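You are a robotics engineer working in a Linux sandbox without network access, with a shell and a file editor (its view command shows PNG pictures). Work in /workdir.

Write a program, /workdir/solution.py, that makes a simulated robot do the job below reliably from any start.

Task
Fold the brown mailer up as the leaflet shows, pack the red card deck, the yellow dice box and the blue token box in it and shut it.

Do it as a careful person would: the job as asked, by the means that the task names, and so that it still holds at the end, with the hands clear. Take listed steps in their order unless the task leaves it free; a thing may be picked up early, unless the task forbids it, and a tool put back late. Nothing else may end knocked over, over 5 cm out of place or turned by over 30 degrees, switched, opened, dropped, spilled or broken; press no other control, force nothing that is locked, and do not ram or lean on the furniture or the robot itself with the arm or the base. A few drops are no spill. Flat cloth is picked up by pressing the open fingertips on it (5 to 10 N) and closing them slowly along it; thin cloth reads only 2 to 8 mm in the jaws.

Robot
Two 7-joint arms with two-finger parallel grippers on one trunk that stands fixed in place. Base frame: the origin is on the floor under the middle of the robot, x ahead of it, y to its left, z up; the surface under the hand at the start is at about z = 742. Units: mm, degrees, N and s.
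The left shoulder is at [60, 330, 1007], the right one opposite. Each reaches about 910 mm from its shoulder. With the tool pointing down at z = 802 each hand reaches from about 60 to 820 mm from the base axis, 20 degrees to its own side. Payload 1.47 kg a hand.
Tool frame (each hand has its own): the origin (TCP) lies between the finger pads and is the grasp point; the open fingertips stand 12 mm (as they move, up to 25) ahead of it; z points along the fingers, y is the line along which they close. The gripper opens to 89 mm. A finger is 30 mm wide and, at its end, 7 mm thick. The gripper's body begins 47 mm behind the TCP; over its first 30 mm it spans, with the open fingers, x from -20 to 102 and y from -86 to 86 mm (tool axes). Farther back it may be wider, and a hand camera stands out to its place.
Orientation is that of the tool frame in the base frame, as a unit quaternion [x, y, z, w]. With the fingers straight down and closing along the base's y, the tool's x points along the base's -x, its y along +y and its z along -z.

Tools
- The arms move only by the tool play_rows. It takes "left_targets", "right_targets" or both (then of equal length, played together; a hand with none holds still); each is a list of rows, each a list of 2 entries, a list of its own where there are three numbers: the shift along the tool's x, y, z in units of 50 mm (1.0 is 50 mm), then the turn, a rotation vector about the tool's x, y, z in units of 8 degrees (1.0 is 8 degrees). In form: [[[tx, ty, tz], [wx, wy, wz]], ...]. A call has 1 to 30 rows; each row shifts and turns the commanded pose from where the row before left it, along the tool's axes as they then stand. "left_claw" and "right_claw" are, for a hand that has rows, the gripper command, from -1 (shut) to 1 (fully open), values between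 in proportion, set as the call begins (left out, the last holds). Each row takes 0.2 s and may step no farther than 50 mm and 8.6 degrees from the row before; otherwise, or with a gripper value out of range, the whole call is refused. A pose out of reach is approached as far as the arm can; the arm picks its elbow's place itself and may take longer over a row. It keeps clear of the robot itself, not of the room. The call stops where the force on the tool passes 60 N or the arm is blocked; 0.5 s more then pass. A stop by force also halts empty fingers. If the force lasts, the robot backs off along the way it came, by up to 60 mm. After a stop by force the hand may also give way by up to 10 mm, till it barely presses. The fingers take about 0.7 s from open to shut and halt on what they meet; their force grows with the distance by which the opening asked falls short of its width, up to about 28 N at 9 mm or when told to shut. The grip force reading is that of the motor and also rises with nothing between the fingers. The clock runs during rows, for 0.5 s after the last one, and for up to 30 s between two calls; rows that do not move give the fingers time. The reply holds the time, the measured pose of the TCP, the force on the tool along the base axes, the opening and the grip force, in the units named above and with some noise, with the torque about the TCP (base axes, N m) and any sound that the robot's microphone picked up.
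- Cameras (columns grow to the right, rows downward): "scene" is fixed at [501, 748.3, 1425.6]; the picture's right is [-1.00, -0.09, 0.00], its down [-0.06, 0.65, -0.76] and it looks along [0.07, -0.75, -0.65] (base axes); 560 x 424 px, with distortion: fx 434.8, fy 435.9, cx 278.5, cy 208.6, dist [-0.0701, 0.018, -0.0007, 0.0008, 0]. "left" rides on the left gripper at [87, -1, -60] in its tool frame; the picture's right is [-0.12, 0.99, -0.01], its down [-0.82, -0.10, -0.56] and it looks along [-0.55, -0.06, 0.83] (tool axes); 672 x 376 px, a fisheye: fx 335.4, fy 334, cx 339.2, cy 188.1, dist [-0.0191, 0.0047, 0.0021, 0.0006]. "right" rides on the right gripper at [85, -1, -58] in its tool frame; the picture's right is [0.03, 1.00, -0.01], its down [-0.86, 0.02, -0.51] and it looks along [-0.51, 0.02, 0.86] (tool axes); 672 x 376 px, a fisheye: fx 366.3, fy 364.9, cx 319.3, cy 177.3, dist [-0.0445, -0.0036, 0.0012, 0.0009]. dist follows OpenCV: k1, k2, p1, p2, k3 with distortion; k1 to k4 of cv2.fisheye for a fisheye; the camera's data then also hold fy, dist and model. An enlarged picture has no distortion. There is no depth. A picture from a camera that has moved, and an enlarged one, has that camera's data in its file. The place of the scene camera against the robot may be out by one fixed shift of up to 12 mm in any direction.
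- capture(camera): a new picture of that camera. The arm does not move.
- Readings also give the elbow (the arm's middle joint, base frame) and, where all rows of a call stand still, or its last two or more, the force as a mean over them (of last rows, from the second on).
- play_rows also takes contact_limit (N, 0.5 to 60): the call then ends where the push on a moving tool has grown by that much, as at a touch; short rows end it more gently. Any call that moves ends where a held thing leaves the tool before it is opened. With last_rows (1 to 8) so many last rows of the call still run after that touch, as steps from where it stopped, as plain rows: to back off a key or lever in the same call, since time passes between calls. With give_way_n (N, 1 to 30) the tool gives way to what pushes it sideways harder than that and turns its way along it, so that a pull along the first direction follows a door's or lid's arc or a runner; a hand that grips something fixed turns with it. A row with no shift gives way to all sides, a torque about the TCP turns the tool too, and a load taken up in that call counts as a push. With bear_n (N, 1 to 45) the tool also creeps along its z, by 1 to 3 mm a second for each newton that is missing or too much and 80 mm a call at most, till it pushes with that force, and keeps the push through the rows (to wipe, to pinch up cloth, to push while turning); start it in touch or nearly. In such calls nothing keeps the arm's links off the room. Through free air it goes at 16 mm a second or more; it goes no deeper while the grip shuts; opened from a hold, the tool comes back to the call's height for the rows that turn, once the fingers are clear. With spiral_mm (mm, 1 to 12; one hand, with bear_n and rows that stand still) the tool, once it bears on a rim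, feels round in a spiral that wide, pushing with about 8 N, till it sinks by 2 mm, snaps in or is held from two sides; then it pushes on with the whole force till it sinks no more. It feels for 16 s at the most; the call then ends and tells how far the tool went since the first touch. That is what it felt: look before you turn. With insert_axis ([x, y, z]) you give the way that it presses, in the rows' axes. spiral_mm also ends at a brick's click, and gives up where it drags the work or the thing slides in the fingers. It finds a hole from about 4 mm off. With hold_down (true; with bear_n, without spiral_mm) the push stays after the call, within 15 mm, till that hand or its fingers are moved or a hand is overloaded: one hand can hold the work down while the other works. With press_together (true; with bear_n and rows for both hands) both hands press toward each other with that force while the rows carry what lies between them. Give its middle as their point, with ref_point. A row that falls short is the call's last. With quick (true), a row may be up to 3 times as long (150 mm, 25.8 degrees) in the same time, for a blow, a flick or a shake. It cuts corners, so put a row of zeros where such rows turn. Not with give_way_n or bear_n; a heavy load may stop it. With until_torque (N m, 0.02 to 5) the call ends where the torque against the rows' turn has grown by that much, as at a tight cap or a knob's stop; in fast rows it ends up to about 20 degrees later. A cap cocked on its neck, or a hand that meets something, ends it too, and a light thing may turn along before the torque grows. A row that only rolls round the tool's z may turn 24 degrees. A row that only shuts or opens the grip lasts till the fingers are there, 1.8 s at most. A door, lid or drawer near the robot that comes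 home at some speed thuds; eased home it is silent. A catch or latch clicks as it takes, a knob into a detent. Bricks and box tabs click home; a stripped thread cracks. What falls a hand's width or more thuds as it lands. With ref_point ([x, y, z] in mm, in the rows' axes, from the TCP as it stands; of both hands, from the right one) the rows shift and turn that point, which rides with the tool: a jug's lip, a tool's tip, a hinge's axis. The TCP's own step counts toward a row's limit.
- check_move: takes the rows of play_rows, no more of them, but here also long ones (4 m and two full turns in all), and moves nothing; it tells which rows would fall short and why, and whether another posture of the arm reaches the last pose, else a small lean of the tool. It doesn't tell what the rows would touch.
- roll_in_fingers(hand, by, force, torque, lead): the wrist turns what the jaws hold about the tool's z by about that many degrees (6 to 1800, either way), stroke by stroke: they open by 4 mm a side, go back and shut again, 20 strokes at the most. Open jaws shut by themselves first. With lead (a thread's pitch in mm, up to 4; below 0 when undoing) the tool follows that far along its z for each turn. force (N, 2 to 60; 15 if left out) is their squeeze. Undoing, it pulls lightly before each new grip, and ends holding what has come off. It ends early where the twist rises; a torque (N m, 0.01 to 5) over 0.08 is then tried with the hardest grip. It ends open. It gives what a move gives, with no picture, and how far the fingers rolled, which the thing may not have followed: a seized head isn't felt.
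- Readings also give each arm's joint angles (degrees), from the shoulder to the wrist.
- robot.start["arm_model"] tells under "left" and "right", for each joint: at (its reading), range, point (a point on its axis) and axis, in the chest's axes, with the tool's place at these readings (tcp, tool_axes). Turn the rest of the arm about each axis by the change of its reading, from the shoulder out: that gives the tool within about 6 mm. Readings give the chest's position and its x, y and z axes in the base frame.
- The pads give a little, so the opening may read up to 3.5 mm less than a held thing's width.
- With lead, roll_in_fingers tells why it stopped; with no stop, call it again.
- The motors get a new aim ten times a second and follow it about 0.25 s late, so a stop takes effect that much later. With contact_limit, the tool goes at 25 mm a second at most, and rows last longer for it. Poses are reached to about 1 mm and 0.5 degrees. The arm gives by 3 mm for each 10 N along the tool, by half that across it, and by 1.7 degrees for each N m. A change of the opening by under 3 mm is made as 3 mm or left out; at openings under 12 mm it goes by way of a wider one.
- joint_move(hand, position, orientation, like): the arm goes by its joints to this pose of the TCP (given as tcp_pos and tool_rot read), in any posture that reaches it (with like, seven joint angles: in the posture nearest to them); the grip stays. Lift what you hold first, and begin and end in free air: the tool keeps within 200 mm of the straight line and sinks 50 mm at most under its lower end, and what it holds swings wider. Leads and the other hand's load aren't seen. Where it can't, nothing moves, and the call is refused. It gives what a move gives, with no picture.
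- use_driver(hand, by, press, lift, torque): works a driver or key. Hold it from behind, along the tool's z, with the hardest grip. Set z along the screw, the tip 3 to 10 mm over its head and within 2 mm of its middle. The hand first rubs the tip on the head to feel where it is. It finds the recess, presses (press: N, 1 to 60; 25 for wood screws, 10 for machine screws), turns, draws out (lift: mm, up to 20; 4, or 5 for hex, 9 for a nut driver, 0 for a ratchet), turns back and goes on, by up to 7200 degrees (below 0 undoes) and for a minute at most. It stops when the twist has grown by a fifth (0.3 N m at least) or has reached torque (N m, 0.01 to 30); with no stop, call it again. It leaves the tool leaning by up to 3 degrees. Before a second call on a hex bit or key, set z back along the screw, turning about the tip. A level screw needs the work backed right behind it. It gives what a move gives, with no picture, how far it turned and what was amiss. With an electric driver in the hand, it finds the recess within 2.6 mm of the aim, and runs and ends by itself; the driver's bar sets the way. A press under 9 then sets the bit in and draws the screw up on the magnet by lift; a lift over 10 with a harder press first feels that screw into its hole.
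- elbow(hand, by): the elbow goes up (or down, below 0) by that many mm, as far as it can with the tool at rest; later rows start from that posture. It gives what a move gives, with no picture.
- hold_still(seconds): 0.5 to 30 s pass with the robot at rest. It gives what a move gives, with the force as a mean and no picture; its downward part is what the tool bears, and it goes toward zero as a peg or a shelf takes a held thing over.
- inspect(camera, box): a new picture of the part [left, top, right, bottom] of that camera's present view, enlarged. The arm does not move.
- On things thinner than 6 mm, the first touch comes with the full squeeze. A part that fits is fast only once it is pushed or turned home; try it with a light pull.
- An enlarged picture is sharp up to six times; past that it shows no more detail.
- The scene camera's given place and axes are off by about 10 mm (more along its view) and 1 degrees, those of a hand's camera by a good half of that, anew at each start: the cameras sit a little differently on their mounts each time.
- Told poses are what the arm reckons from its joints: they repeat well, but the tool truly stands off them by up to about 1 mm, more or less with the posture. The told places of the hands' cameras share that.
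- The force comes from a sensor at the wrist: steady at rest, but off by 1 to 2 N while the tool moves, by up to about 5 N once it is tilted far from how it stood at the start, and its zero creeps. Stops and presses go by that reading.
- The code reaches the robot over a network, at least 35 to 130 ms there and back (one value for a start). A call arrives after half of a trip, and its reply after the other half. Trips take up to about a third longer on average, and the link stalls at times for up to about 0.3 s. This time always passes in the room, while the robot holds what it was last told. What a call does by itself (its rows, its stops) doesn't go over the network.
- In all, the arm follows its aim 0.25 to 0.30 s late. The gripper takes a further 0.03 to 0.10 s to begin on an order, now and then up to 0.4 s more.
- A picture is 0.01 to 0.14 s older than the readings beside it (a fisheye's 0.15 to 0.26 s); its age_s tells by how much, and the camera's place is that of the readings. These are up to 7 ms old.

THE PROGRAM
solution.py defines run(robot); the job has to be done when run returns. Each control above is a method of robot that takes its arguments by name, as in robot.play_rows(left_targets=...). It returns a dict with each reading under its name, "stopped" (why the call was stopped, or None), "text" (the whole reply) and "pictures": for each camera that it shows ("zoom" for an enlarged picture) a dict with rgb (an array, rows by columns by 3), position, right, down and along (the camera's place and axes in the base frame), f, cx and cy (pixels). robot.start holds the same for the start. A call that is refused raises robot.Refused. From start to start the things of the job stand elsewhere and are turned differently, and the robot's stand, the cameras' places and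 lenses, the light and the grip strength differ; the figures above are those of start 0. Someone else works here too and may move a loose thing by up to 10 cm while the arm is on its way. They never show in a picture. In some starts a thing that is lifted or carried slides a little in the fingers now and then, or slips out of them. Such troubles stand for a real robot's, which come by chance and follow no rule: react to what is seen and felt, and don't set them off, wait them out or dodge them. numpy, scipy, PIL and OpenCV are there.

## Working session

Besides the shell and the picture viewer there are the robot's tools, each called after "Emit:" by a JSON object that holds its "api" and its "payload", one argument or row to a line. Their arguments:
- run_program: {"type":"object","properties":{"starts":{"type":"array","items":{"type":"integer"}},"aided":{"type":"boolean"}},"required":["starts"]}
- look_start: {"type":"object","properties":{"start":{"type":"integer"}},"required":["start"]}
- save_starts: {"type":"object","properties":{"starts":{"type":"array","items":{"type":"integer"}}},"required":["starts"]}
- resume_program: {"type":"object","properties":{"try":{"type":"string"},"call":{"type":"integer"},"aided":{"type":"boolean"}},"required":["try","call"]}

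Start 0 reads:
time: 0.0
left_tcp_pos: [432.9, 165.1, 1041.2]
left_tool_rot: [-0.001, 1.0, 0.0, 0.001]
left_contact_force: [0.0, 0.0, 0.0]
left_wrist_torque: [0.0, 0.0, 0.0]
left_opening: 89.0
left_grip_force: 0.1
left_joint angles: [39.8, -14.3, -14.1, 119.2, -3.6, 74.7, -152.9]
left_elbow: [50.1, 354.9, 1303.0]
right_tcp_pos: [420.1, -194.7, 1077.7]
right_tool_rot: [0.001, 1.0, 0.0, 0.0]
right_contact_force: [0.0, 0.0, 0.0]
right_wrist_torque: [0.0, 0.0, 0.0]
right_opening: 89.0
right_grip_force: 0.1
right_joint angles: [92.6, -36.8, -52.1, 115.6, -28.2, 89.2, -132.7]
right_elbow: [108.0, -478.0, 1260.9]
chest position: [-0.0, -0.1, 1007.0]
chest axes: [[1.0, 0.0001, 0.0], [-0.0001, 1.0, 0.0], [0.0, 0.0, 1.0]]
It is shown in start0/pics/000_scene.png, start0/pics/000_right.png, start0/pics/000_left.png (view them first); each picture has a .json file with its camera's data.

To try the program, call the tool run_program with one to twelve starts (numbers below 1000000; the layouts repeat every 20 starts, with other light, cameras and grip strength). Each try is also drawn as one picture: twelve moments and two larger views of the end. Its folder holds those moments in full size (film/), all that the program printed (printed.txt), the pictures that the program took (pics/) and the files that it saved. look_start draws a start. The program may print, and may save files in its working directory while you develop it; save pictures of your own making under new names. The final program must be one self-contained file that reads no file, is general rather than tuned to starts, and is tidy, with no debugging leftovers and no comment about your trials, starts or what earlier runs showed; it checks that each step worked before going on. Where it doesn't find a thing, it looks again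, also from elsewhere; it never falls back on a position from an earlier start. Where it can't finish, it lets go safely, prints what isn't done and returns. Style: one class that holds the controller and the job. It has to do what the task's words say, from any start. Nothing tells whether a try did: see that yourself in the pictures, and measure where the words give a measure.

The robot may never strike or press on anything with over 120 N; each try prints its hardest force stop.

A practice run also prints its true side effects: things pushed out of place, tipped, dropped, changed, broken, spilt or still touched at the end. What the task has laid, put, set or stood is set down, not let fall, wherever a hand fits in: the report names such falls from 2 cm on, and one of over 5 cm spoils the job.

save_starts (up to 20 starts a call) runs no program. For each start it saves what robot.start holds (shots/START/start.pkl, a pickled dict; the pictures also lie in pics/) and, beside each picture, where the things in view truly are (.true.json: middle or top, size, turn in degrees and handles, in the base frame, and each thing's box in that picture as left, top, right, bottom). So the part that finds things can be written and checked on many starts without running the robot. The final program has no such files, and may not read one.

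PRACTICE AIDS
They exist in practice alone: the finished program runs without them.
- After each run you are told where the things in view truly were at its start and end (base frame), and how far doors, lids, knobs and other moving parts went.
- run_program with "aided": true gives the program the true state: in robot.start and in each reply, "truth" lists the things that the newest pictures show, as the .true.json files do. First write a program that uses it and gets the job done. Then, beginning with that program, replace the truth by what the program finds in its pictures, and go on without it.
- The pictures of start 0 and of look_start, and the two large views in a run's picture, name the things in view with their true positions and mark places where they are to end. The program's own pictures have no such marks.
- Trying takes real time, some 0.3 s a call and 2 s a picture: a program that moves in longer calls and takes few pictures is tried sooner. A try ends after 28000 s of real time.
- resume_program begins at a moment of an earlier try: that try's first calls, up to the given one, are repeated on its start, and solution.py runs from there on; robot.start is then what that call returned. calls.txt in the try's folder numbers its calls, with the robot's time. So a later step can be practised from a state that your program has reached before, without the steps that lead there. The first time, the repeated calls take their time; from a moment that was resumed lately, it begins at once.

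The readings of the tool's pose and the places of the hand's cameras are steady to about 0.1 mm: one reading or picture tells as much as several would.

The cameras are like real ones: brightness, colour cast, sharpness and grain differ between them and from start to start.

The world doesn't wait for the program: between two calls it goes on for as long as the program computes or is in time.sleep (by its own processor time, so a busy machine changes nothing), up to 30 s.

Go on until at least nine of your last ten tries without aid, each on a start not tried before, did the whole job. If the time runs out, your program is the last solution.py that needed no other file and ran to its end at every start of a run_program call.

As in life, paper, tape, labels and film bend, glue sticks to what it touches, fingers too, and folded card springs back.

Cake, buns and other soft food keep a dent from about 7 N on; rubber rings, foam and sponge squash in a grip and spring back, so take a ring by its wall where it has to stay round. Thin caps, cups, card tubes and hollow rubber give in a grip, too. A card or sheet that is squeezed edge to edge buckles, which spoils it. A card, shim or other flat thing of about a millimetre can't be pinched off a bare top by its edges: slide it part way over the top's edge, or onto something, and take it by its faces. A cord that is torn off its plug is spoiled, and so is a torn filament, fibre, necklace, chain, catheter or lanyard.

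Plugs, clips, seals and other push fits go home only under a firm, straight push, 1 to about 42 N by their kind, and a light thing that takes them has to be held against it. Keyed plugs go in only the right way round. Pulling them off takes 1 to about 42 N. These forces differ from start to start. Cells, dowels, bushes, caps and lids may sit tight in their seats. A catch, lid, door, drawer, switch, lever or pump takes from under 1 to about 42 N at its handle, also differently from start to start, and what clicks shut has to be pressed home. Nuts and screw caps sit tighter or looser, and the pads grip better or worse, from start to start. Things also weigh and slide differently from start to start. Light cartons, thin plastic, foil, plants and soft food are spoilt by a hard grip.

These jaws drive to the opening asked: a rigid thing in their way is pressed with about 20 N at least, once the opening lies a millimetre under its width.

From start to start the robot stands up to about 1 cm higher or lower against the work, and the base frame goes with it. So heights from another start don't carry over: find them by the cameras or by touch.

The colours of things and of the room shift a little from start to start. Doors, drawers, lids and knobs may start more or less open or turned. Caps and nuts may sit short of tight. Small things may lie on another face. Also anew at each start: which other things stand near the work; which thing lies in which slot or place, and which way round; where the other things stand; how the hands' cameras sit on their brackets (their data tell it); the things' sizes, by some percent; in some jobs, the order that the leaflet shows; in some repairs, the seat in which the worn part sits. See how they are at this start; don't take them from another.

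```bash
cd /workdir; ls -laR . | head -50; cat start0/pics/*.json; nproc; free -g; python3 -V
```

```text
.:
total 16
drwxr-xr-x  4 agent agent 4096 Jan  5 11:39 .
drwxr-xr-x 22 root  root  4096 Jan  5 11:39 ..
drwxr-xr-x  2 agent agent 4096 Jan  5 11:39 pics
drwxr-xr-x  3 agent agent 4096 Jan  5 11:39 start0

./pics:
total 8
drwxr-xr-x 2 agent agent 4096 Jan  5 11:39 .
drwxr-xr-x 4 agent agent 4096 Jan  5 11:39 ..

./start0:
total 12
drwxr-xr-x 3 agent agent 4096 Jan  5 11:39 .
drwxr-xr-x 4 agent agent 4096 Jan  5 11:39 ..
drwxr-xr-x 2 agent agent 4096 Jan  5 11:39 pics

./start0/pics:
total 1040
drwxr-xr-x 2 agent agent   4096 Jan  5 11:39 .
drwxr-xr-x 3 agent agent   4096 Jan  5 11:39 ..
-rw-r--r-- 1 agent agent    271 Jan  1  1970 000_left.json
-rw-r--r-- 1 agent agent 346347 Jan  1  1970 000_left.png
-rw-r--r-- 1 agent agent    274 Jan  1  1970 000_right.json
-rw-r--r-- 1 agent agent 312065 Jan  1  1970 000_right.png
-rw-r--r-- 1 agent agent    273 Jan  1  1970 000_scene.json
-rw-r--r-- 1 agent agent 378085 Jan  1  1970 000_scene.png
{"position": [346.5, 162.8, 1100.1], "right": [0.1144, 0.9933, 0.0121], "down": [0.824, -0.1017, 0.5574], "along": [0.555, -0.0539, -0.8301], "f": 335.4, "cx": 339.2, "cy": 188.1, "fy": 334.0, "dist": [-0.0191, 0.0047, 0.0021, 0.0006], "model": "fisheye", "age_s": 0.215}{"position": [335.7, -196.1, 1136.2], "right": [-0.0301, 0.9995, 0.0093], "down": [0.8597, 0.0211, 0.5104], "along": [0.5099, 0.0233, -0.8599], "f": 366.3, "cx": 319.3, "cy": 177.3, "fy": 364.9, "dist": [-0.0445, -0.0036, 0.0012, 0.0009], "model": "fisheye", "age_s": 0.193}{"position": [501.0, 748.3, 1425.6], "right": [-0.996, -0.0898, 0.0], "down": [-0.0586, 0.6506, -0.7572], "along": [0.068, -0.7541, -0.6532], "f": 434.8, "cx": 278.5, "cy": 208.6, "fy": 435.9, "dist":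 [-0.0701, 0.018, -0.0007, 0.0008, 0], "model": "radial", "age_s": 0.091}2
               total        used        free      shared  buff/cache   available
Mem:               3           0           3           0           0           3
Swap:              0           0           0
Python 3.13.15
```

View /workdir/start0/pics/000_scene.png

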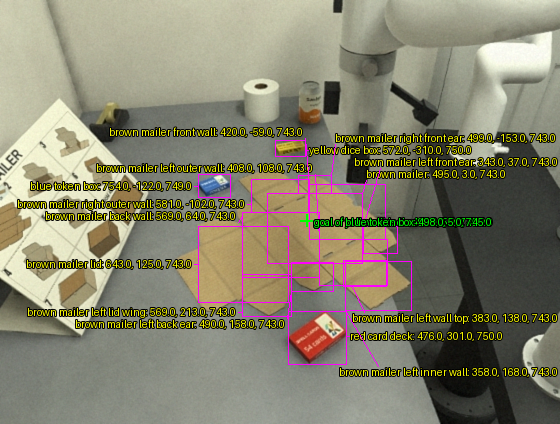

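View /workdir/start0/pics/000_right.png

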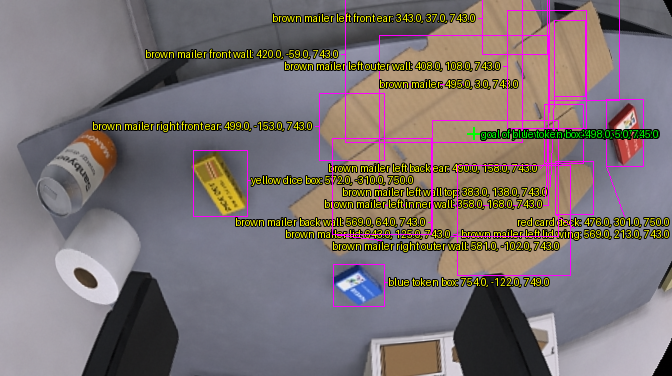

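View /workdir/start0/pics/000_left.png

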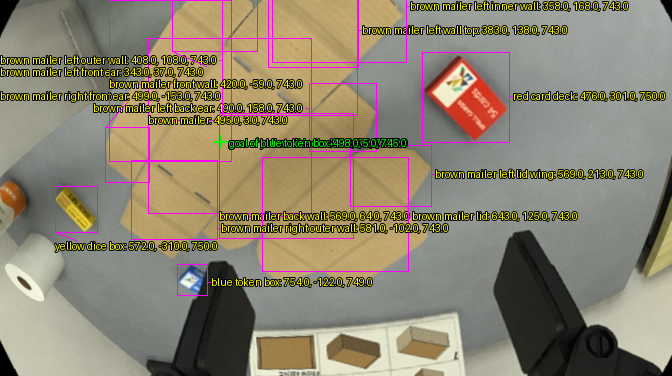

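Emit:
{"api": "save_starts", "payload": {
  "starts": [0,1,2,3,4,5,6,7,8,9,10,11,12,13,14,15,16,17,18,19]
}}

```text
shots/0: start.pkl, pics/000_scene.true.json, pics/000_right.true.json, pics/000_left.true.json
shots/1: start.pkl, pics/000_scene.true.json, pics/000_right.true.json, pics/000_left.true.json
shots/2: start.pkl, pics/000_scene.true.json, pics/000_right.true.json, pics/000_left.true.json
shots/3: start.pkl, pics/000_scene.true.json, pics/000_right.true.json, pics/000_left.true.json
shots/4: start.pkl, pics/000_scene.true.json, pics/000_right.true.json, pics/000_left.true.json
shots/5: start.pkl, pics/000_scene.true.json, pics/000_right.true.json, pics/000_left.true.json
shots/6: start.pkl, pics/000_scene.true.json, pics/000_right.true.json, pics/000_left.true.json
shots/7: start.pkl, pics/000_scene.true.json, pics/000_right.true.json, pics/000_left.true.json
shots/8: start.pkl, pics/000_scene.true.json, pics/000_right.true.json, pics/000_left.true.json
shots/9: start.pkl, pics/000_scene.true.json, pics/000_right.true.json, pics/000_left.true.json
shots/10: start.pkl, pics/000_scene.true.json, pics/000_right.true.json, pics/000_left.true.json
shots/11: start.pkl, pics/000_scene.true.json, pics/000_right.true.json, pics/000_left.true.json
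shots/12: start.pkl, pics/000_scene.true.json, pics/000_right.true.json, pics/000_left.true.json
shots/13: start.pkl, pics/000_scene.true.json, pics/000_right.true.json, pics/000_left.true.json
shots/14: start.pkl, pics/000_scene.true.json, pics/000_right.true.json, pics/000_left.true.json
shots/15: start.pkl, pics/000_scene.true.json, pics/000_right.true.json, pics/000_left.true.json
shots/16: start.pkl, pics/000_scene.true.json, pics/000_right.true.json, pics/000_left.true.json
shots/17: start.pkl, pics/000_scene.true.json, pics/000_right.true.json, pics/000_left.true.json
shots/18: start.pkl, pics/000_scene.true.json, pics/000_right.true.json, pics/000_left.true.json
shots/19: start.pkl, pics/000_scene.true.json, pics/000_right.true.json, pics/000_left.true.json
```

```bash
cd /workdir; ls -R shots/0; cat shots/0/pics/000_scene.true.json; echo; python3 -c "
import pickle
s=pickle.load(open('shots/0/start.pkl','rb'))
for k,v in s.items():
    if k=='pictures':
        for c,p in v.items(): print(c,{a:(b.shape if hasattr(b,'shape') else b) for a,b in p.items()})
    else: print(k,':',v)
"; pip list 2>/dev/null
```

```text
shots/0:
pics
start.pkl

shots/0/pics:
000_left.json
000_left.png
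000_left.true.json
000_right.json
000_right.png
000_right.true.json
000_scene.json
000_scene.png
000_scene.true.json
{"time_s": 0.0, "things": [{"name": "brown mailer", "centre": [495.0, 3.0, 743.0], "size": [199.0, 121.0, 3.0], "yaw": -50.0, "tilt": 0, "foot_top_z": [742.0, 745.0], "box": [267, 193, 362, 263]}, {"name": "red card deck", "centre": [476.0, 301.0, 750.0], "size": [89.0, 57.0, 16.0], "yaw": -136.0, "tilt": 0, "foot_top_z": [742.0, 758.0], "box": [288, 311, 346, 364]}, {"name": "brown mailer inside", "top": [498.0, 5.0, 745.0], "size": [155.0, 94.0], "yaw": -50.0}, {"name": "yellow dice box", "centre": [572.0, -310.0, 750.0], "size": [79.0, 34.0, 17.0], "yaw": -157.0, "tilt": 0, "foot_top_z": [742.0, 758.0], "box": [275, 140, 305, 156]}, {"name": "blue token box", "centre": [754.0, -122.0, 749.0], "size": [68.0, 47.0, 16.0], "yaw": -141.0, "tilt": 0, "foot_top_z": [742.0, 757.0], "box": [198, 174, 230, 197]}, {"name": "brown mailer left wall top", "centre": [383.0, 138.0, 743.0], "moves": "turns", "axis": [0.77, 0.64, 0.0], "pivot": [385.0, 135.0, 743.0], "now": 0.0, "shut_open": [90.0, 0.0], "box": [343, 260, 386, 286]}, {"name": "brown mailer left back ear", "centre": [490.0, 158.0, 743.0], "handles": [[474.0, 171.0, 743.0]], "moves": "turns", "axis": [0.77, 0.64, 0.0], "pivot": [508.0, 139.0, 743.0], "now": 0.0, "shut_open": [90.0, 0.0], "box": [291, 262, 333, 291]}, {"name": "brown mailer left outer wall", "centre": [408.0, 108.0, 743.0], "moves": "turns", "axis": [0.77, 0.64, 0.0], "pivot": [431.0, 79.0, 743.0], "now": -0.0, "shut_open": [90.0, 0.0], "box": [319, 239, 387, 285]}, {"name": "brown mailer left inner wall", "centre": [358.0, 168.0, 743.0], "handles": [[340.0, 190.0, 743.0]], "moves": "turns", "axis": [0.77, 0.64, 0.0], "pivot": [381.0, 141.0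, 743.0], "now": 0.0, "shut_open": [90.0, 0.0], "box": [345, 261, 411, 310]}, {"name": "brown mailer left lid wing", "centre": [569.0, 213.0, 743.0], "handles": [[560.0, 243.0, 743.0]], "moves": "turns", "axis": [0.77, 0.64, 0.0], "pivot": [585.0, 192.0, 743.0], "now": 0.0, "shut_open": [90.0, 0.0], "box": [242, 274, 291, 316]}, {"name": "brown mailer left front ear", "centre": [343.0, 37.0, 743.0], "handles": [[333.0, 55.0, 743.0]], "moves": "turns", "axis": [0.77, 0.64, 0.0], "pivot": [358.0, 15.0, 743.0], "now": -0.0, "shut_open": [90.0, 0.0], "box": [363, 226, 397, 253]}, {"name": "brown mailer back wall", "centre": [569.0, 64.0, 743.0], "moves": "turns", "axis": [0.64, -0.77, 0.0], "pivot": [541.0, 41.0, 743.0], "now": -0.0, "shut_open": [90.0, 0.0], "box": [242, 212, 319, 277]}, {"name": "brown mailer right front ear", "centre": [499.0, -153.0, 743.0], "handles": [[515.0, -166.0, 743.0]], "moves": "turns", "axis": [-0.77, -0.64, 0.0], "pivot": [481.0, -134.0, 743.0], "now": -0.0, "shut_open": [90.0, 0.0], "box": [298, 175, 331, 193]}, {"name": "brown mailer front wall", "centre": [420.0, -59.0, 743.0], "moves": "turns", "axis": [-0.64, 0.77, 0.0], "pivot": [448.0, -36.0, 743.0], "now": 0.0, "shut_open": [90.0, 0.0], "box": [309, 184, 385, 239]}, {"name": "brown mailer lid", "centre": [643.0, 125.0, 743.0], "moves": "turns", "axis": [0.64, -0.77, 0.0], "pivot": [597.0, 87.0, 743.0], "now": -0.0, "shut_open": [90.0, 0.0], "box": [198, 226, 288, 302]}, {"name": "brown mailer right outer wall", "centre": [581.0, -102.0, 743.0], "moves": "turns", "axis": [-0.77, -0.64, 0.0], "pivot": [558.0, -74.0, 743.0], "now": -0.0, "shut_open": [90.0, 0.0], "box": [251, 179, 308, 212]}]}
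stopped : None
text : time: 0.0
left_tcp_pos: [432.9, 165.1, 1041.2]
left_tool_rot: [-0.001, 1.0, 0.0, 0.001]
left_contact_force: [0.0, 0.0, 0.0]
left_wrist_torque: [0.0, 0.0, 0.0]
left_opening: 89.0
left_grip_force: 0.1
left_joint angles: [39.8, -14.3, -14.1, 119.2, -3.6, 74.7, -152.9]
left_elbow: [50.1, 354.9, 1303.0]
right_tcp_pos: [420.1, -194.7, 1077.7]
right_tool_rot: [0.001, 1.0, 0.0, 0.0]
right_contact_force: [0.0, 0.0, 0.0]
right_wrist_torque: [0.0, 0.0, 0.0]
right_opening: 89.0
right_grip_force: 0.1
right_joint angles: [92.6, -36.8, -52.1, 115.6, -28.2, 89.2, -132.7]
right_elbow: [108.0, -478.0, 1260.9]
chest position: [-0.0, -0.1, 1007.0]
chest axes: [[1.0, 0.0001, 0.0], [-0.0001, 1.0, 0.0], [0.0, 0.0, 1.0]]
time : 0.0
left_tcp_pos : [432.9, 165.1, 1041.2]
left_tool_rot : [-0.001, 1.0, 0.0, 0.001]
left_contact_force : [0.0, 0.0, 0.0]
left_wrist_torque : [0.0, 0.0, 0.0]
left_opening : 89.0
left_grip_force : 0.1
left_joint angles : [39.8, -14.3, -14.1, 119.2, -3.6, 74.7, -152.9]
left_elbow : [50.1, 354.9, 1303.0]
right_tcp_pos : [420.1, -194.7, 1077.7]
right_tool_rot : [0.001, 1.0, 0.0, 0.0]
right_contact_force : [0.0, 0.0, 0.0]
right_wrist_torque : [0.0, 0.0, 0.0]
right_opening : 89.0
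right_grip_force : 0.1
right_joint angles : [92.6, -36.8, -52.1, 115.6, -28.2, 89.2, -132.7]
right_elbow : [108.0, -478.0, 1260.9]
chest position : [-0.0, -0.1, 1007.0]
chest axes : [[1.0, 0.0001, 0.0], [-0.0001, 1.0, 0.0], [0.0, 0.0, 1.0]]
scene {'position': (3,), 'right': (3,), 'down': (3,), 'along': (3,), 'f': 434.8, 'cx': 278.5, 'cy': 208.6, 'fy': 435.9, 'dist': (5,), 'model': 'radial', 'age_s': 0.091, 'rgb': (424, 560, 3)}
right {'position': (3,), 'right': (3,), 'down': (3,), 'along': (3,), 'f': 366.3, 'cx': 319.3, 'cy': 177.3, 'fy': 364.9, 'dist': (4,), 'model': 'fisheye', 'age_s': 0.193, 'rgb': (376, 672, 3)}
left {'position': (3,), 'right': (3,), 'down': (3,), 'along': (3,), 'f': 335.4, 'cx': 339.2, 'cy': 188.1, 'fy': 334.0, 'dist': (4,), 'model': 'fisheye', 'age_s': 0.215, 'rgb': (376, 672, 3)}
arm_model : {'left': {'at': [39.78, -14.34, -14.1, 119.2, -3.64, 74.7, -152.89], 'range': [[-175.0, 175.0], [-116.0, 118.0], [-175.0, 175.0], [-3.0, 181.0], [-175.0, 175.0], [-95.0, 178.0], [-175.0, 175.0]], 'point': [[60.0, 330.0, 0.0], [60.0, 330.0, 0.0], [4.2, 376.4, 283.9], [50.3, 354.7, 296.5], [364.9, 199.5, 281.1], [364.9, 199.5, 281.1], [432.8, 165.0, 184.1]], 'axis': [[0.0, 0.0, -1.0], [0.6398, 0.7686, 0.0], [0.1904, -0.1585, -0.9688], [0.4392, 0.8964, -0.0603], [-0.8593, 0.4387, 0.2629], [0.4549, 0.8905, 0.0009], [-0.0013, -0.0003, 1.0]], 'slides': [False, False, False, False, False, False, False], 'tcp': [433.0, 165.0, 34.3], 'tool_axes': [[-1.0, -0.0009, -0.0013], [-0.0009, 1.0, 0.0003], [0.0013, 0.0003, -1.0]]}, 'right': {'at': [92.61, -36.78, -52.12, 115.57, -28.2, 89.17, -132.73], 'range': [[-175.0, 175.0], [-116.0, 118.0], [-175.0, 175.0], [-3.0, 181.0], [-175.0, 175.0], [-95.0, 178.0], [-175.0, 175.0]], 'point': [[60.0, -330.0, 0.0], [60.0, -330.0, 0.0],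 [68.0, -505.2, 234.7], [108.2, -477.6, 254.0], [368.4, -250.4, 317.4], [368.4, -250.4, 317.4], [420.0, -194.6, 220.5]], 'axis': [[0.0, 0.0, 1.0], [-0.999, -0.0456, 0.0], [0.0273, -0.5981, 0.801], [-0.6422, 0.6035, 0.4726], [0.6793, 0.7338, -0.0141], [-0.7338, 0.6793, 0.0001], [0.0002, 0.0003, -1.0]], 'slides': [False, False, False, False, False, False, False], 'tcp': [420.1, -194.6, 70.7], 'tool_axes': [[-1.0, 0.001, -0.0002], [0.001, 1.0, 0.0003], [0.0002, 0.0003, -1.0]]}}
```

```bash
cd /workdir; mkdir -p v; python3 -c "
from PIL import Image
for j in range(4):
    im=Image.new('RGB',(560*3,424*2))
    for i in range(6):
        k=j*6+i
        if k<20: im.paste(Image.open(f'shots/{k}/pics/000_scene.png'),((i%3)*560,(i//3)*424))
    im.save(f'v/sc{j}.png')
"
```

```text
(no output)
```

View /workdir/v/sc0.png

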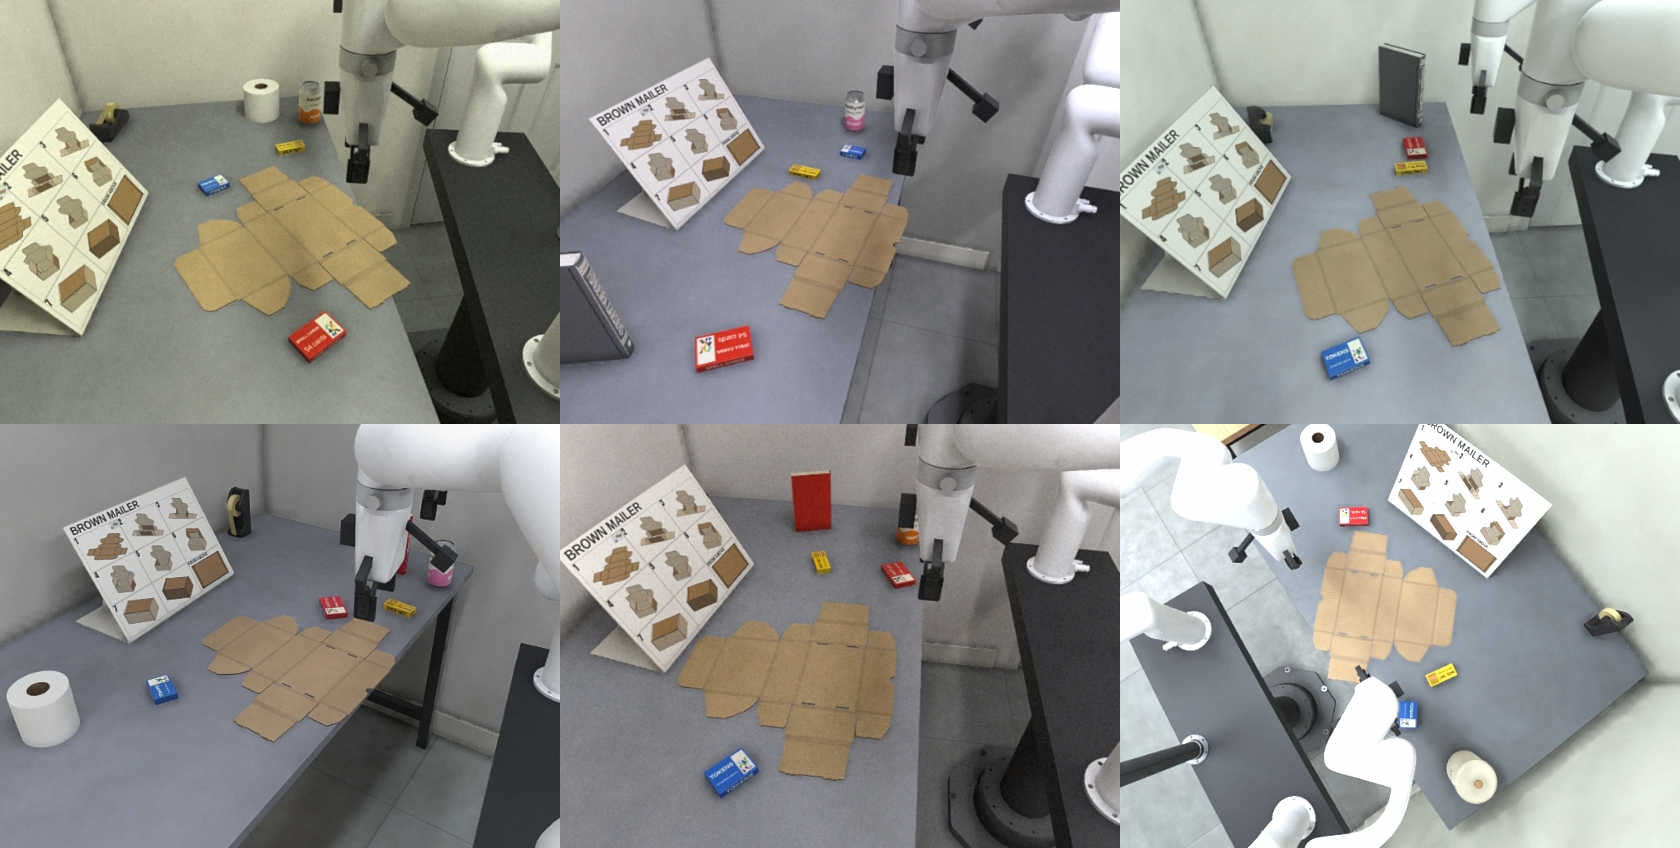

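View /workdir/v/sc1.png

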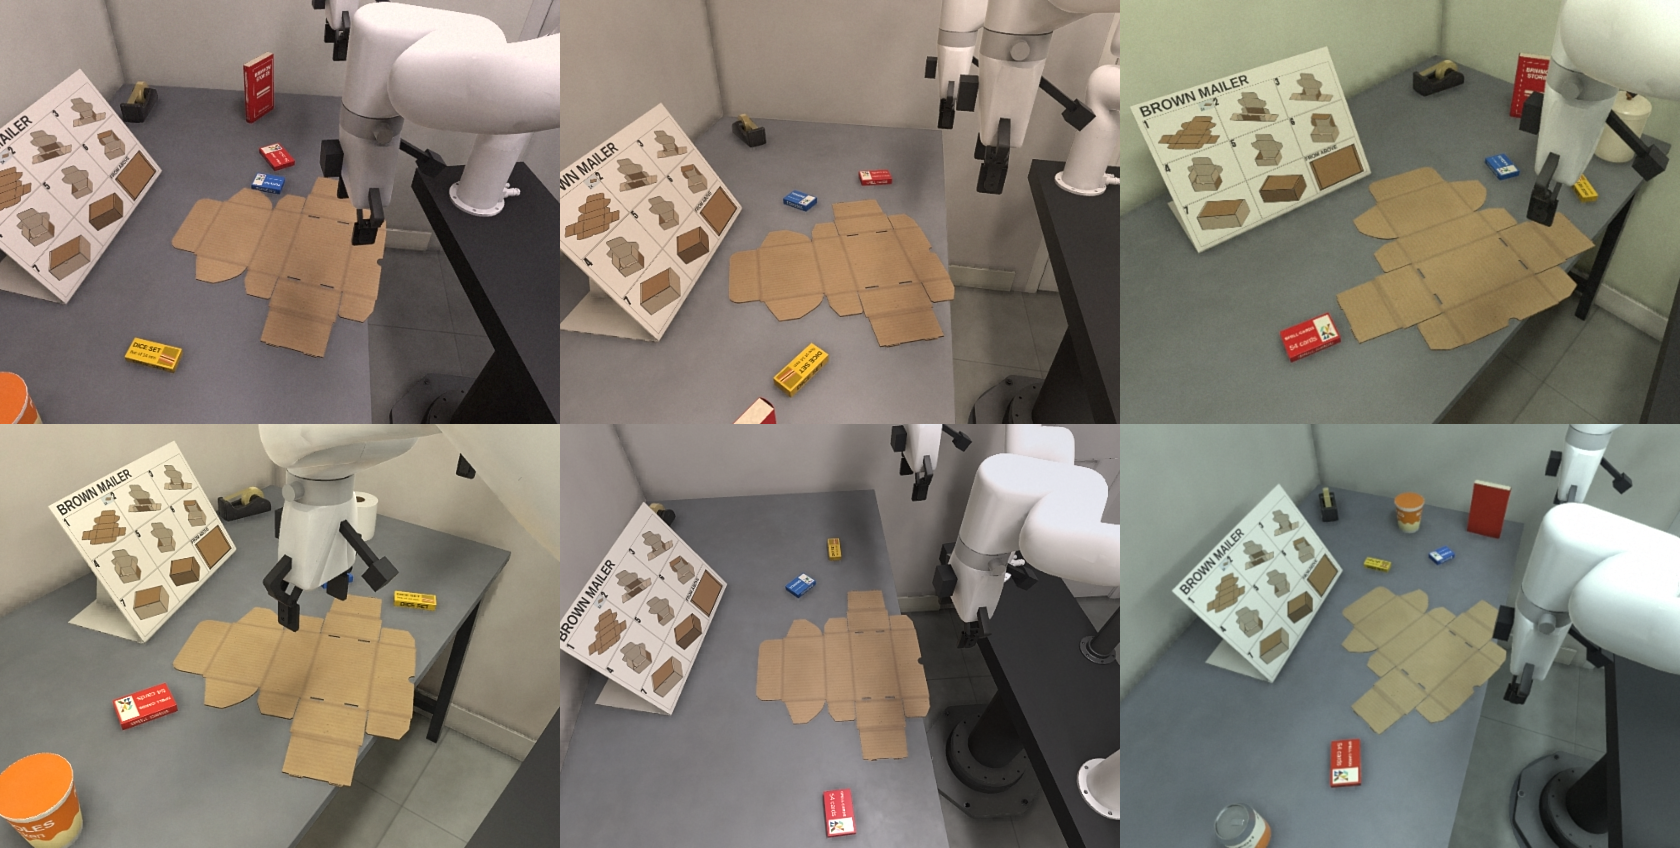

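View /workdir/v/sc2.png

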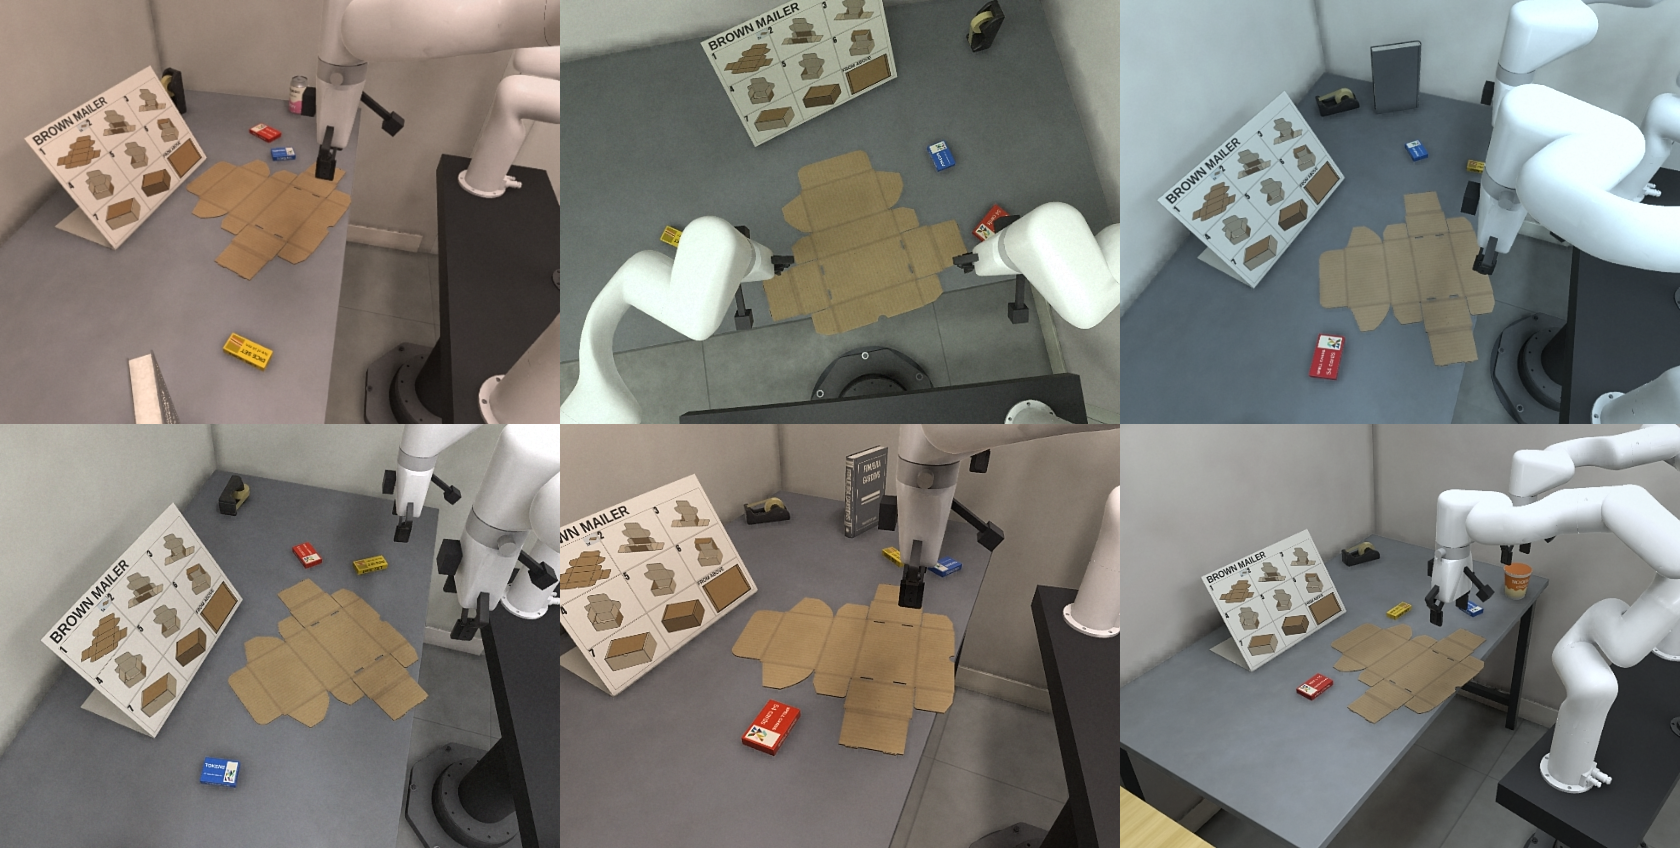

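```bash
cd /workdir; cat > tr.py <<'E'
import json,glob
def truth(k):
    d={}
    for f in sorted(glob.glob(f'shots/{k}/pics/*.true.json')):
        for t in json.load(open(f))['things']: d[t['name']]=t
    return d
if __name__=='__main__':
    names=set()
    for k in range(20):
        d=truth(k); names|=set(d)
        print(k,*[(n.split()[0],d[n]['centre'],d[n]['size'],d[n]['yaw']) for n in ['brown mailer','red card deck','yellow dice box','blue token box'] if n in d], d.get('brown mailer inside',{}).get('size'))
    print(names)
    for n,t in truth(4).items(): print(t)
E
python3 tr.py
```

```text
0 ('brown', [495.0, 3.0, 743.0], [199.0, 121.0, 3.0], -50.0) ('red', [476.0, 301.0, 750.0], [89.0, 57.0, 16.0], -136.0) ('yellow', [572.0, -310.0, 750.0], [79.0, 34.0, 17.0], -157.0) ('blue', [754.0, -122.0, 749.0], [68.0, 47.0, 16.0], -141.0) [155.0, 94.0]
1 ('brown', [529.0, -87.0, 732.0], [194.0, 108.0, 3.0], -93.0) ('red', [639.0, 283.0, 739.0], [97.0, 62.0, 17.0], 34.0) ('yellow', [715.0, -290.0, 738.0], [84.0, 36.0, 15.0], -2.0) ('blue', [616.0, -442.0, 738.0], [69.0, 48.0, 16.0], -3.0) [150.0, 81.0]
2 ('brown', [563.0, 63.0, 735.0], [208.0, 116.0, 3.0], -58.0) ('red', [647.0, -353.0, 742.0], [97.0, 62.0, 16.0], 108.0) ('yellow', [644.0, -247.0, 742.0], [90.0, 39.0, 17.0], 19.0) ('blue', [672.0, 356.0, 742.0], [76.0, 53.0, 16.0], -144.0) [163.0, 89.0]
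3 ('brown', [553.0, -158.0, 743.0], [187.0, 112.0, 3.0], -100.0) ('red', [626.0, -414.0, 749.0], [88.0, 56.0, 15.0], 124.0) ('yellow', [468.0, -482.0, 750.0], [78.0, 33.0, 17.0], -12.0) ('blue', [826.0, 52.0, 750.0], [71.0, 49.0, 16.0], -38.0) [143.0, 85.0]
4 ('brown', [586.0, 144.0, 743.0], [182.0, 123.0, 3.0], -89.0) ('red', [473.0, -225.0, 750.0], [92.0, 59.0, 16.0], 118.0) ('yellow', [685.0, -250.0, 750.0], [85.0, 36.0, 17.0], -68.0) ('blue', [714.0, 395.0, 750.0], [75.0, 52.0, 17.0], -130.0) [137.0, 96.0]
5 ('brown', [556.0, 121.0, 748.0], [216.0, 122.0, 3.0], -131.0) ('red', [696.0, 382.0, 755.0], [94.0, 60.0, 17.0], 149.0) ('yellow', [654.0, -205.0, 755.0], [89.0, 38.0, 15.0], 172.0) ('blue', [506.0, -250.0, 755.0], [77.0, 54.0, 16.0], -125.0) [172.0, 95.0]
6 ('brown', [466.0, -199.0, 747.0], [197.0, 124.0, 3.0], -112.0) ('red', [525.0, -533.0, 753.0], [93.0, 60.0, 15.0], -69.0) ('yellow', [788.0, 15.0, 753.0], [87.0, 37.0, 15.0], 160.0) ('blue', [556.0, -422.0, 753.0], [73.0, 50.0, 15.0], -21.0) [152.0, 97.0]
7 ('brown', [551.0, 101.0, 741.0], [187.0, 125.0, 3.0], -66.0) ('red', [607.0, -235.0, 748.0], [84.0, 54.0, 17.0], 20.0) ('yellow', [624.0, 408.0, 748.0], [87.0, 37.0, 17.0], 63.0) ('blue', [774.0, -74.0, 748.0], [71.0, 49.0, 17.0], 161.0) [142.0, 98.0]
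8 ('brown', [520.0, -38.0, 733.0], [202.0, 125.0, 3.0], -122.0) ('red', [682.0, 248.0, 739.0], [88.0, 57.0, 15.0], -121.0) ('yellow', [418.0, -390.0, 739.0], [86.0, 37.0, 16.0], -47.0) ('blue', [605.0, -364.0, 739.0], [76.0, 52.0, 15.0], 143.0) [157.0, 98.0]
9 ('brown', [496.0, -46.0, 733.0], [193.0, 112.0, 3.0], -61.0) ('red', [672.0, 263.0, 739.0], [93.0, 60.0, 16.0], 72.0) ('yellow', [515.0, -329.0, 739.0], [89.0, 38.0, 16.0], -148.0) ('blue', [707.0, -283.0, 739.0], [77.0, 53.0, 16.0], 68.0) [149.0, 85.0]
10 ('brown', [478.0, -56.0, 750.0], [209.0, 108.0, 3.0], -97.0) ('red', [624.0, 282.0, 756.0], [85.0, 55.0, 15.0], 87.0) ('yellow', [506.0, -480.0, 756.0], [82.0, 35.0, 15.0], -95.0) ('blue', [625.0, -348.0, 757.0], [73.0, 51.0, 16.0], -141.0) [164.0, 81.0]
11 ('brown', [588.0, -18.0, 738.0], [188.0, 107.0, 3.0], -118.0) ('red', [704.0, 298.0, 744.0], [93.0, 60.0, 15.0], 112.0) ('yellow', [849.0, -301.0, 744.0], [78.0, 33.0, 15.0], 179.0) ('blue', [671.0, -403.0, 745.0], [68.0, 47.0, 17.0], 51.0) [144.0, 81.0]
12 ('brown', [555.0, -46.0, 748.0], [200.0, 110.0, 3.0], -107.0) ('red', [728.0, -399.0, 754.0], [93.0, 60.0, 15.0], -27.0) ('yellow', [525.0, 363.0, 754.0], [85.0, 36.0, 15.0], -9.0) ('blue', [638.0, -293.0, 754.0], [70.0, 48.0, 16.0], -155.0) [156.0, 83.0]
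13 ('brown', [457.0, 5.0, 735.0], [216.0, 115.0, 3.0], -78.0) ('red', [532.0, -316.0, 742.0], [93.0, 60.0, 17.0], 134.0) ('yellow', [571.0, 452.0, 742.0], [88.0, 38.0, 16.0], 62.0) ('blue', [725.0, -213.0, 742.0], [69.0, 48.0, 17.0], 17.0) [172.0, 88.0]
14 ('brown', [512.0, 91.0, 736.0], [195.0, 108.0, 3.0], -64.0) ('red', [676.0, 393.0, 743.0], [91.0, 59.0, 16.0], -78.0) ('yellow', [473.0, -287.0, 742.0], [80.0, 34.0, 15.0], 3.0) ('blue', [684.0, -297.0, 743.0], [73.0, 51.0, 16.0], -49.0) [151.0, 81.0]
15 ('brown', [533.0, -137.0, 743.0], [182.0, 118.0, 3.0], -48.0) ('red', [657.0, -430.0, 750.0], [84.0, 54.0, 17.0], 123.0) ('yellow', [475.0, -411.0, 750.0], [90.0, 39.0, 16.0], 25.0) ('blue', [766.0, 222.0, 750.0], [69.0, 48.0, 17.0], -180.0) [138.0, 91.0]
16 ('brown', [499.0, -126.0, 736.0], [197.0, 118.0, 3.0], -89.0) ('red', [664.0, 124.0, 743.0], [93.0, 60.0, 17.0], 80.0) ('yellow', [532.0, -520.0, 743.0], [82.0, 35.0, 16.0], -47.0) ('blue', [397.0, -498.0, 743.0], [76.0, 53.0, 16.0], 50.0) [152.0, 91.0]
17 ('brown', [566.0, 239.0, 732.0], [208.0, 110.0, 3.0], -90.0) ('red', [739.0, 499.0, 739.0], [88.0, 57.0, 16.0], 95.0) ('yellow', [832.0, 37.0, 739.0], [90.0, 38.0, 17.0], -87.0) ('blue', [657.0, -134.0, 739.0], [70.0, 49.0, 17.0], 168.0) [164.0, 84.0]
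18 ('brown', [564.0, 108.0, 740.0], [203.0, 110.0, 3.0], -107.0) ('red', [704.0, 424.0, 746.0], [96.0, 62.0, 15.0], -142.0) ('yellow', [573.0, -216.0, 747.0], [90.0, 39.0, 15.0], -112.0) ('blue', [714.0, -284.0, 748.0], [68.0, 47.0, 17.0], -47.0) [159.0, 84.0]
19 ('brown', [480.0, -239.0, 733.0], [189.0, 124.0, 3.0], -85.0) ('red', [524.0, -528.0, 739.0], [87.0, 56.0, 15.0], 156.0) ('yellow', [637.0, 132.0, 739.0], [90.0, 39.0, 15.0], -77.0) ('blue', [623.0, -437.0, 740.0], [78.0, 54.0, 16.0], -178.0) [144.0, 97.0]
{'yellow dice box', 'brown mailer inside', 'brown mailer back wall', 'red card deck', 'brown mailer left back ear', 'brown mailer left front ear', 'brown mailer lid', 'brown mailer left inner wall', 'brown mailer front wall', 'brown mailer right front ear', 'brown mailer right outer wall', 'blue token box', 'energy drink can', 'brown mailer left wall top', 'brown mailer left lid wing', 'brown mailer right back ear', 'brown mailer right inner wall', 'brown mailer', 'brown mailer right lid wing', 'brown mailer left outer wall', 'brown mailer right wall top', 'canister'}
{'name': 'brown mailer', 'centre': [586.0, 144.0, 743.0], 'size': [182.0, 123.0, 3.0], 'yaw': -89.0, 'tilt': 0, 'foot_top_z': [742.0, 745.0], 'box': [233, 217, 306, 288]}
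{'name': 'red card deck', 'centre': [473.0, -225.0, 750.0], 'size': [92.0, 59.0, 16.0], 'yaw': 118.0, 'tilt': 0, 'foot_top_z': [742.0, 758.0], 'box': [321, 137, 356, 165]}
{'name': 'brown mailer inside', 'top': [591.0, 144.0, 745.0], 'size': [137.0, 96.0], 'yaw': -89.0}
{'name': 'yellow dice box', 'centre': [685.0, -250.0, 750.0], 'size': [85.0, 36.0, 17.0], 'yaw': -68.0, 'tilt': 0, 'foot_top_z': [742.0, 759.0], 'box': [252, 127, 270, 151]}
{'name': 'blue token box', 'centre': [714.0, 395.0, 750.0], 'size': [75.0, 52.0, 17.0], 'yaw': -130.0, 'tilt': 0, 'foot_top_z': [742.0, 758.0], 'box': [143, 323, 199, 375]}
{'name': 'brown mailer front wall', 'centre': [491.0, 142.0, 743.0], 'moves': 'turns', 'axis': [-0.02, 1.0, 0.0], 'pivot': [525.0, 142.0, 743.0], 'now': 0.0, 'shut_open': [90.0, 0.0], 'box': [297, 223, 337, 292]}
{'name': 'brown mailer left front ear', 'centre': [490.0, 256.0, 743.0], 'handles': [[493.0, 277.0, 743.0]], 'moves': 'turns', 'axis': [1.0, 0.02, 0.0], 'pivot': [488.0, 229.0, 743.0], 'now': -0.0, 'shut_open': [90.0, 0.0], 'box': [295, 287, 331, 316]}
{'name': 'energy drink can', 'centre': [457.0, -413.0, 803.0], 'size': [66.0, 64.0, 122.0], 'yaw': -53.0, 'tilt': 0, 'foot_top_z': [742.0, 864.0], 'box': [336, 79, 359, 122]}
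{'name': 'brown mailer right front ear', 'centre': [494.0, 27.0, 743.0], 'handles': [[498.0, 6.0, 743.0]], 'moves': 'turns', 'axis': [-1.0, -0.02, 0.0], 'pivot': [492.0, 54.0, 743.0], 'now': -0.0, 'shut_open': [90.0, 0.0], 'box': [307, 207, 336, 226]}
{'name': 'brown mailer right inner wall', 'centre': [590.0, -56.0, 743.0], 'handles': [[591.0, -82.0, 743.0]], 'moves': 'turns', 'axis': [-1.0, -0.02, 0.0], 'pivot': [590.0, -23.0, 743.0], 'now': 0.0, 'shut_open': [90.0, 0.0], 'box': [258, 178, 309, 200]}
{'name': 'brown mailer left outer wall', 'centre': [584.0, 269.0, 743.0], 'moves': 'turns', 'axis': [1.0, 0.02, 0.0], 'pivot': [584.0, 235.0, 743.0], 'now': -0.0, 'shut_open': [90.0, 0.0], 'box': [224, 281, 297, 320]}
{'name': 'brown mailer right wall top', 'centre': [590.0, -19.0, 743.0], 'moves': 'turns', 'axis': [-1.0, -0.02, 0.0], 'pivot': [589.0, -16.0, 743.0], 'now': 0.0, 'shut_open': [90.0, 0.0], 'box': [258, 195, 307, 202]}
{'name': 'brown mailer left wall top', 'centre': [583.0, 307.0, 743.0], 'moves': 'turns', 'axis': [1.0, 0.02, 0.0], 'pivot': [583.0, 303.0, 743.0], 'now': 0.0, 'shut_open': [90.0, 0.0], 'box': [226, 312, 291, 322]}
{'name': 'brown mailer left inner wall', 'centre': [582.0, 344.0, 743.0], 'handles': [[582.0, 370.0, 743.0]], 'moves': 'turns', 'axis': [1.0, 0.02, 0.0], 'pivot': [583.0, 310.0, 743.0], 'now': 0.0, 'shut_open': [90.0, 0.0], 'box': [219, 314, 290, 357]}
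{'name': 'brown mailer right outer wall', 'centre': [589.0, 18.0, 743.0], 'moves': 'turns', 'axis': [-1.0, -0.02, 0.0], 'pivot': [588.0, 53.0, 743.0], 'now': -0.0, 'shut_open': [90.0, 0.0], 'box': [251, 197, 309, 222]}
{'name': 'brown mailer back wall', 'centre': [682.0, 146.0, 743.0], 'moves': 'turns', 'axis': [0.02, -1.0, 0.0], 'pivot': [648.0, 145.0, 743.0], 'now': -0.0, 'shut_open': [90.0, 0.0], 'box': [199, 215, 251, 281]}
```

```bash
cd /workdir; cat > solution.py <<'E'
def run(robot):
    for b in [[0,40,260,255],[10,100,110,175],[80,80,180,155],[150,55,250,130],[35,140,135,215],[100,115,200,190],[160,90,260,165],[55,180,155,255],[115,150,215,225],[170,130,270,205],[200,150,490,365],[370,70,560,235]]:
        r=robot.inspect(camera='scene',box=b)
    print(r['text'])
    print({k:v for k,v in r.items() if k not in('pictures','text')})
    print({k:(v.shape if hasattr(v,'shape') else v) for k,v in r['pictures']['zoom'].items()})
    print([m for m in dir(robot) if not m.startswith('_')])
    r=robot.play_rows(left_targets=[[[0,0,0],[0,0,0]]]*3,left_claw=-1)
    print(r['text']); print(r.keys(), r['pictures'].keys())
    print(r.get('truth'))
    r=robot.inspect(camera='scene',box=[370,70,560,235])
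    r=robot.capture(camera='left')
    print(r['text']); print(r.keys(), r['pictures'].keys())
    r=robot.inspect(camera='right',box=[100,0,672,376])
    print({k:(v.shape if hasattr(v,'shape') else v) for k,v in r['pictures']['zoom'].items()})
E
```

```text
(no output)
```

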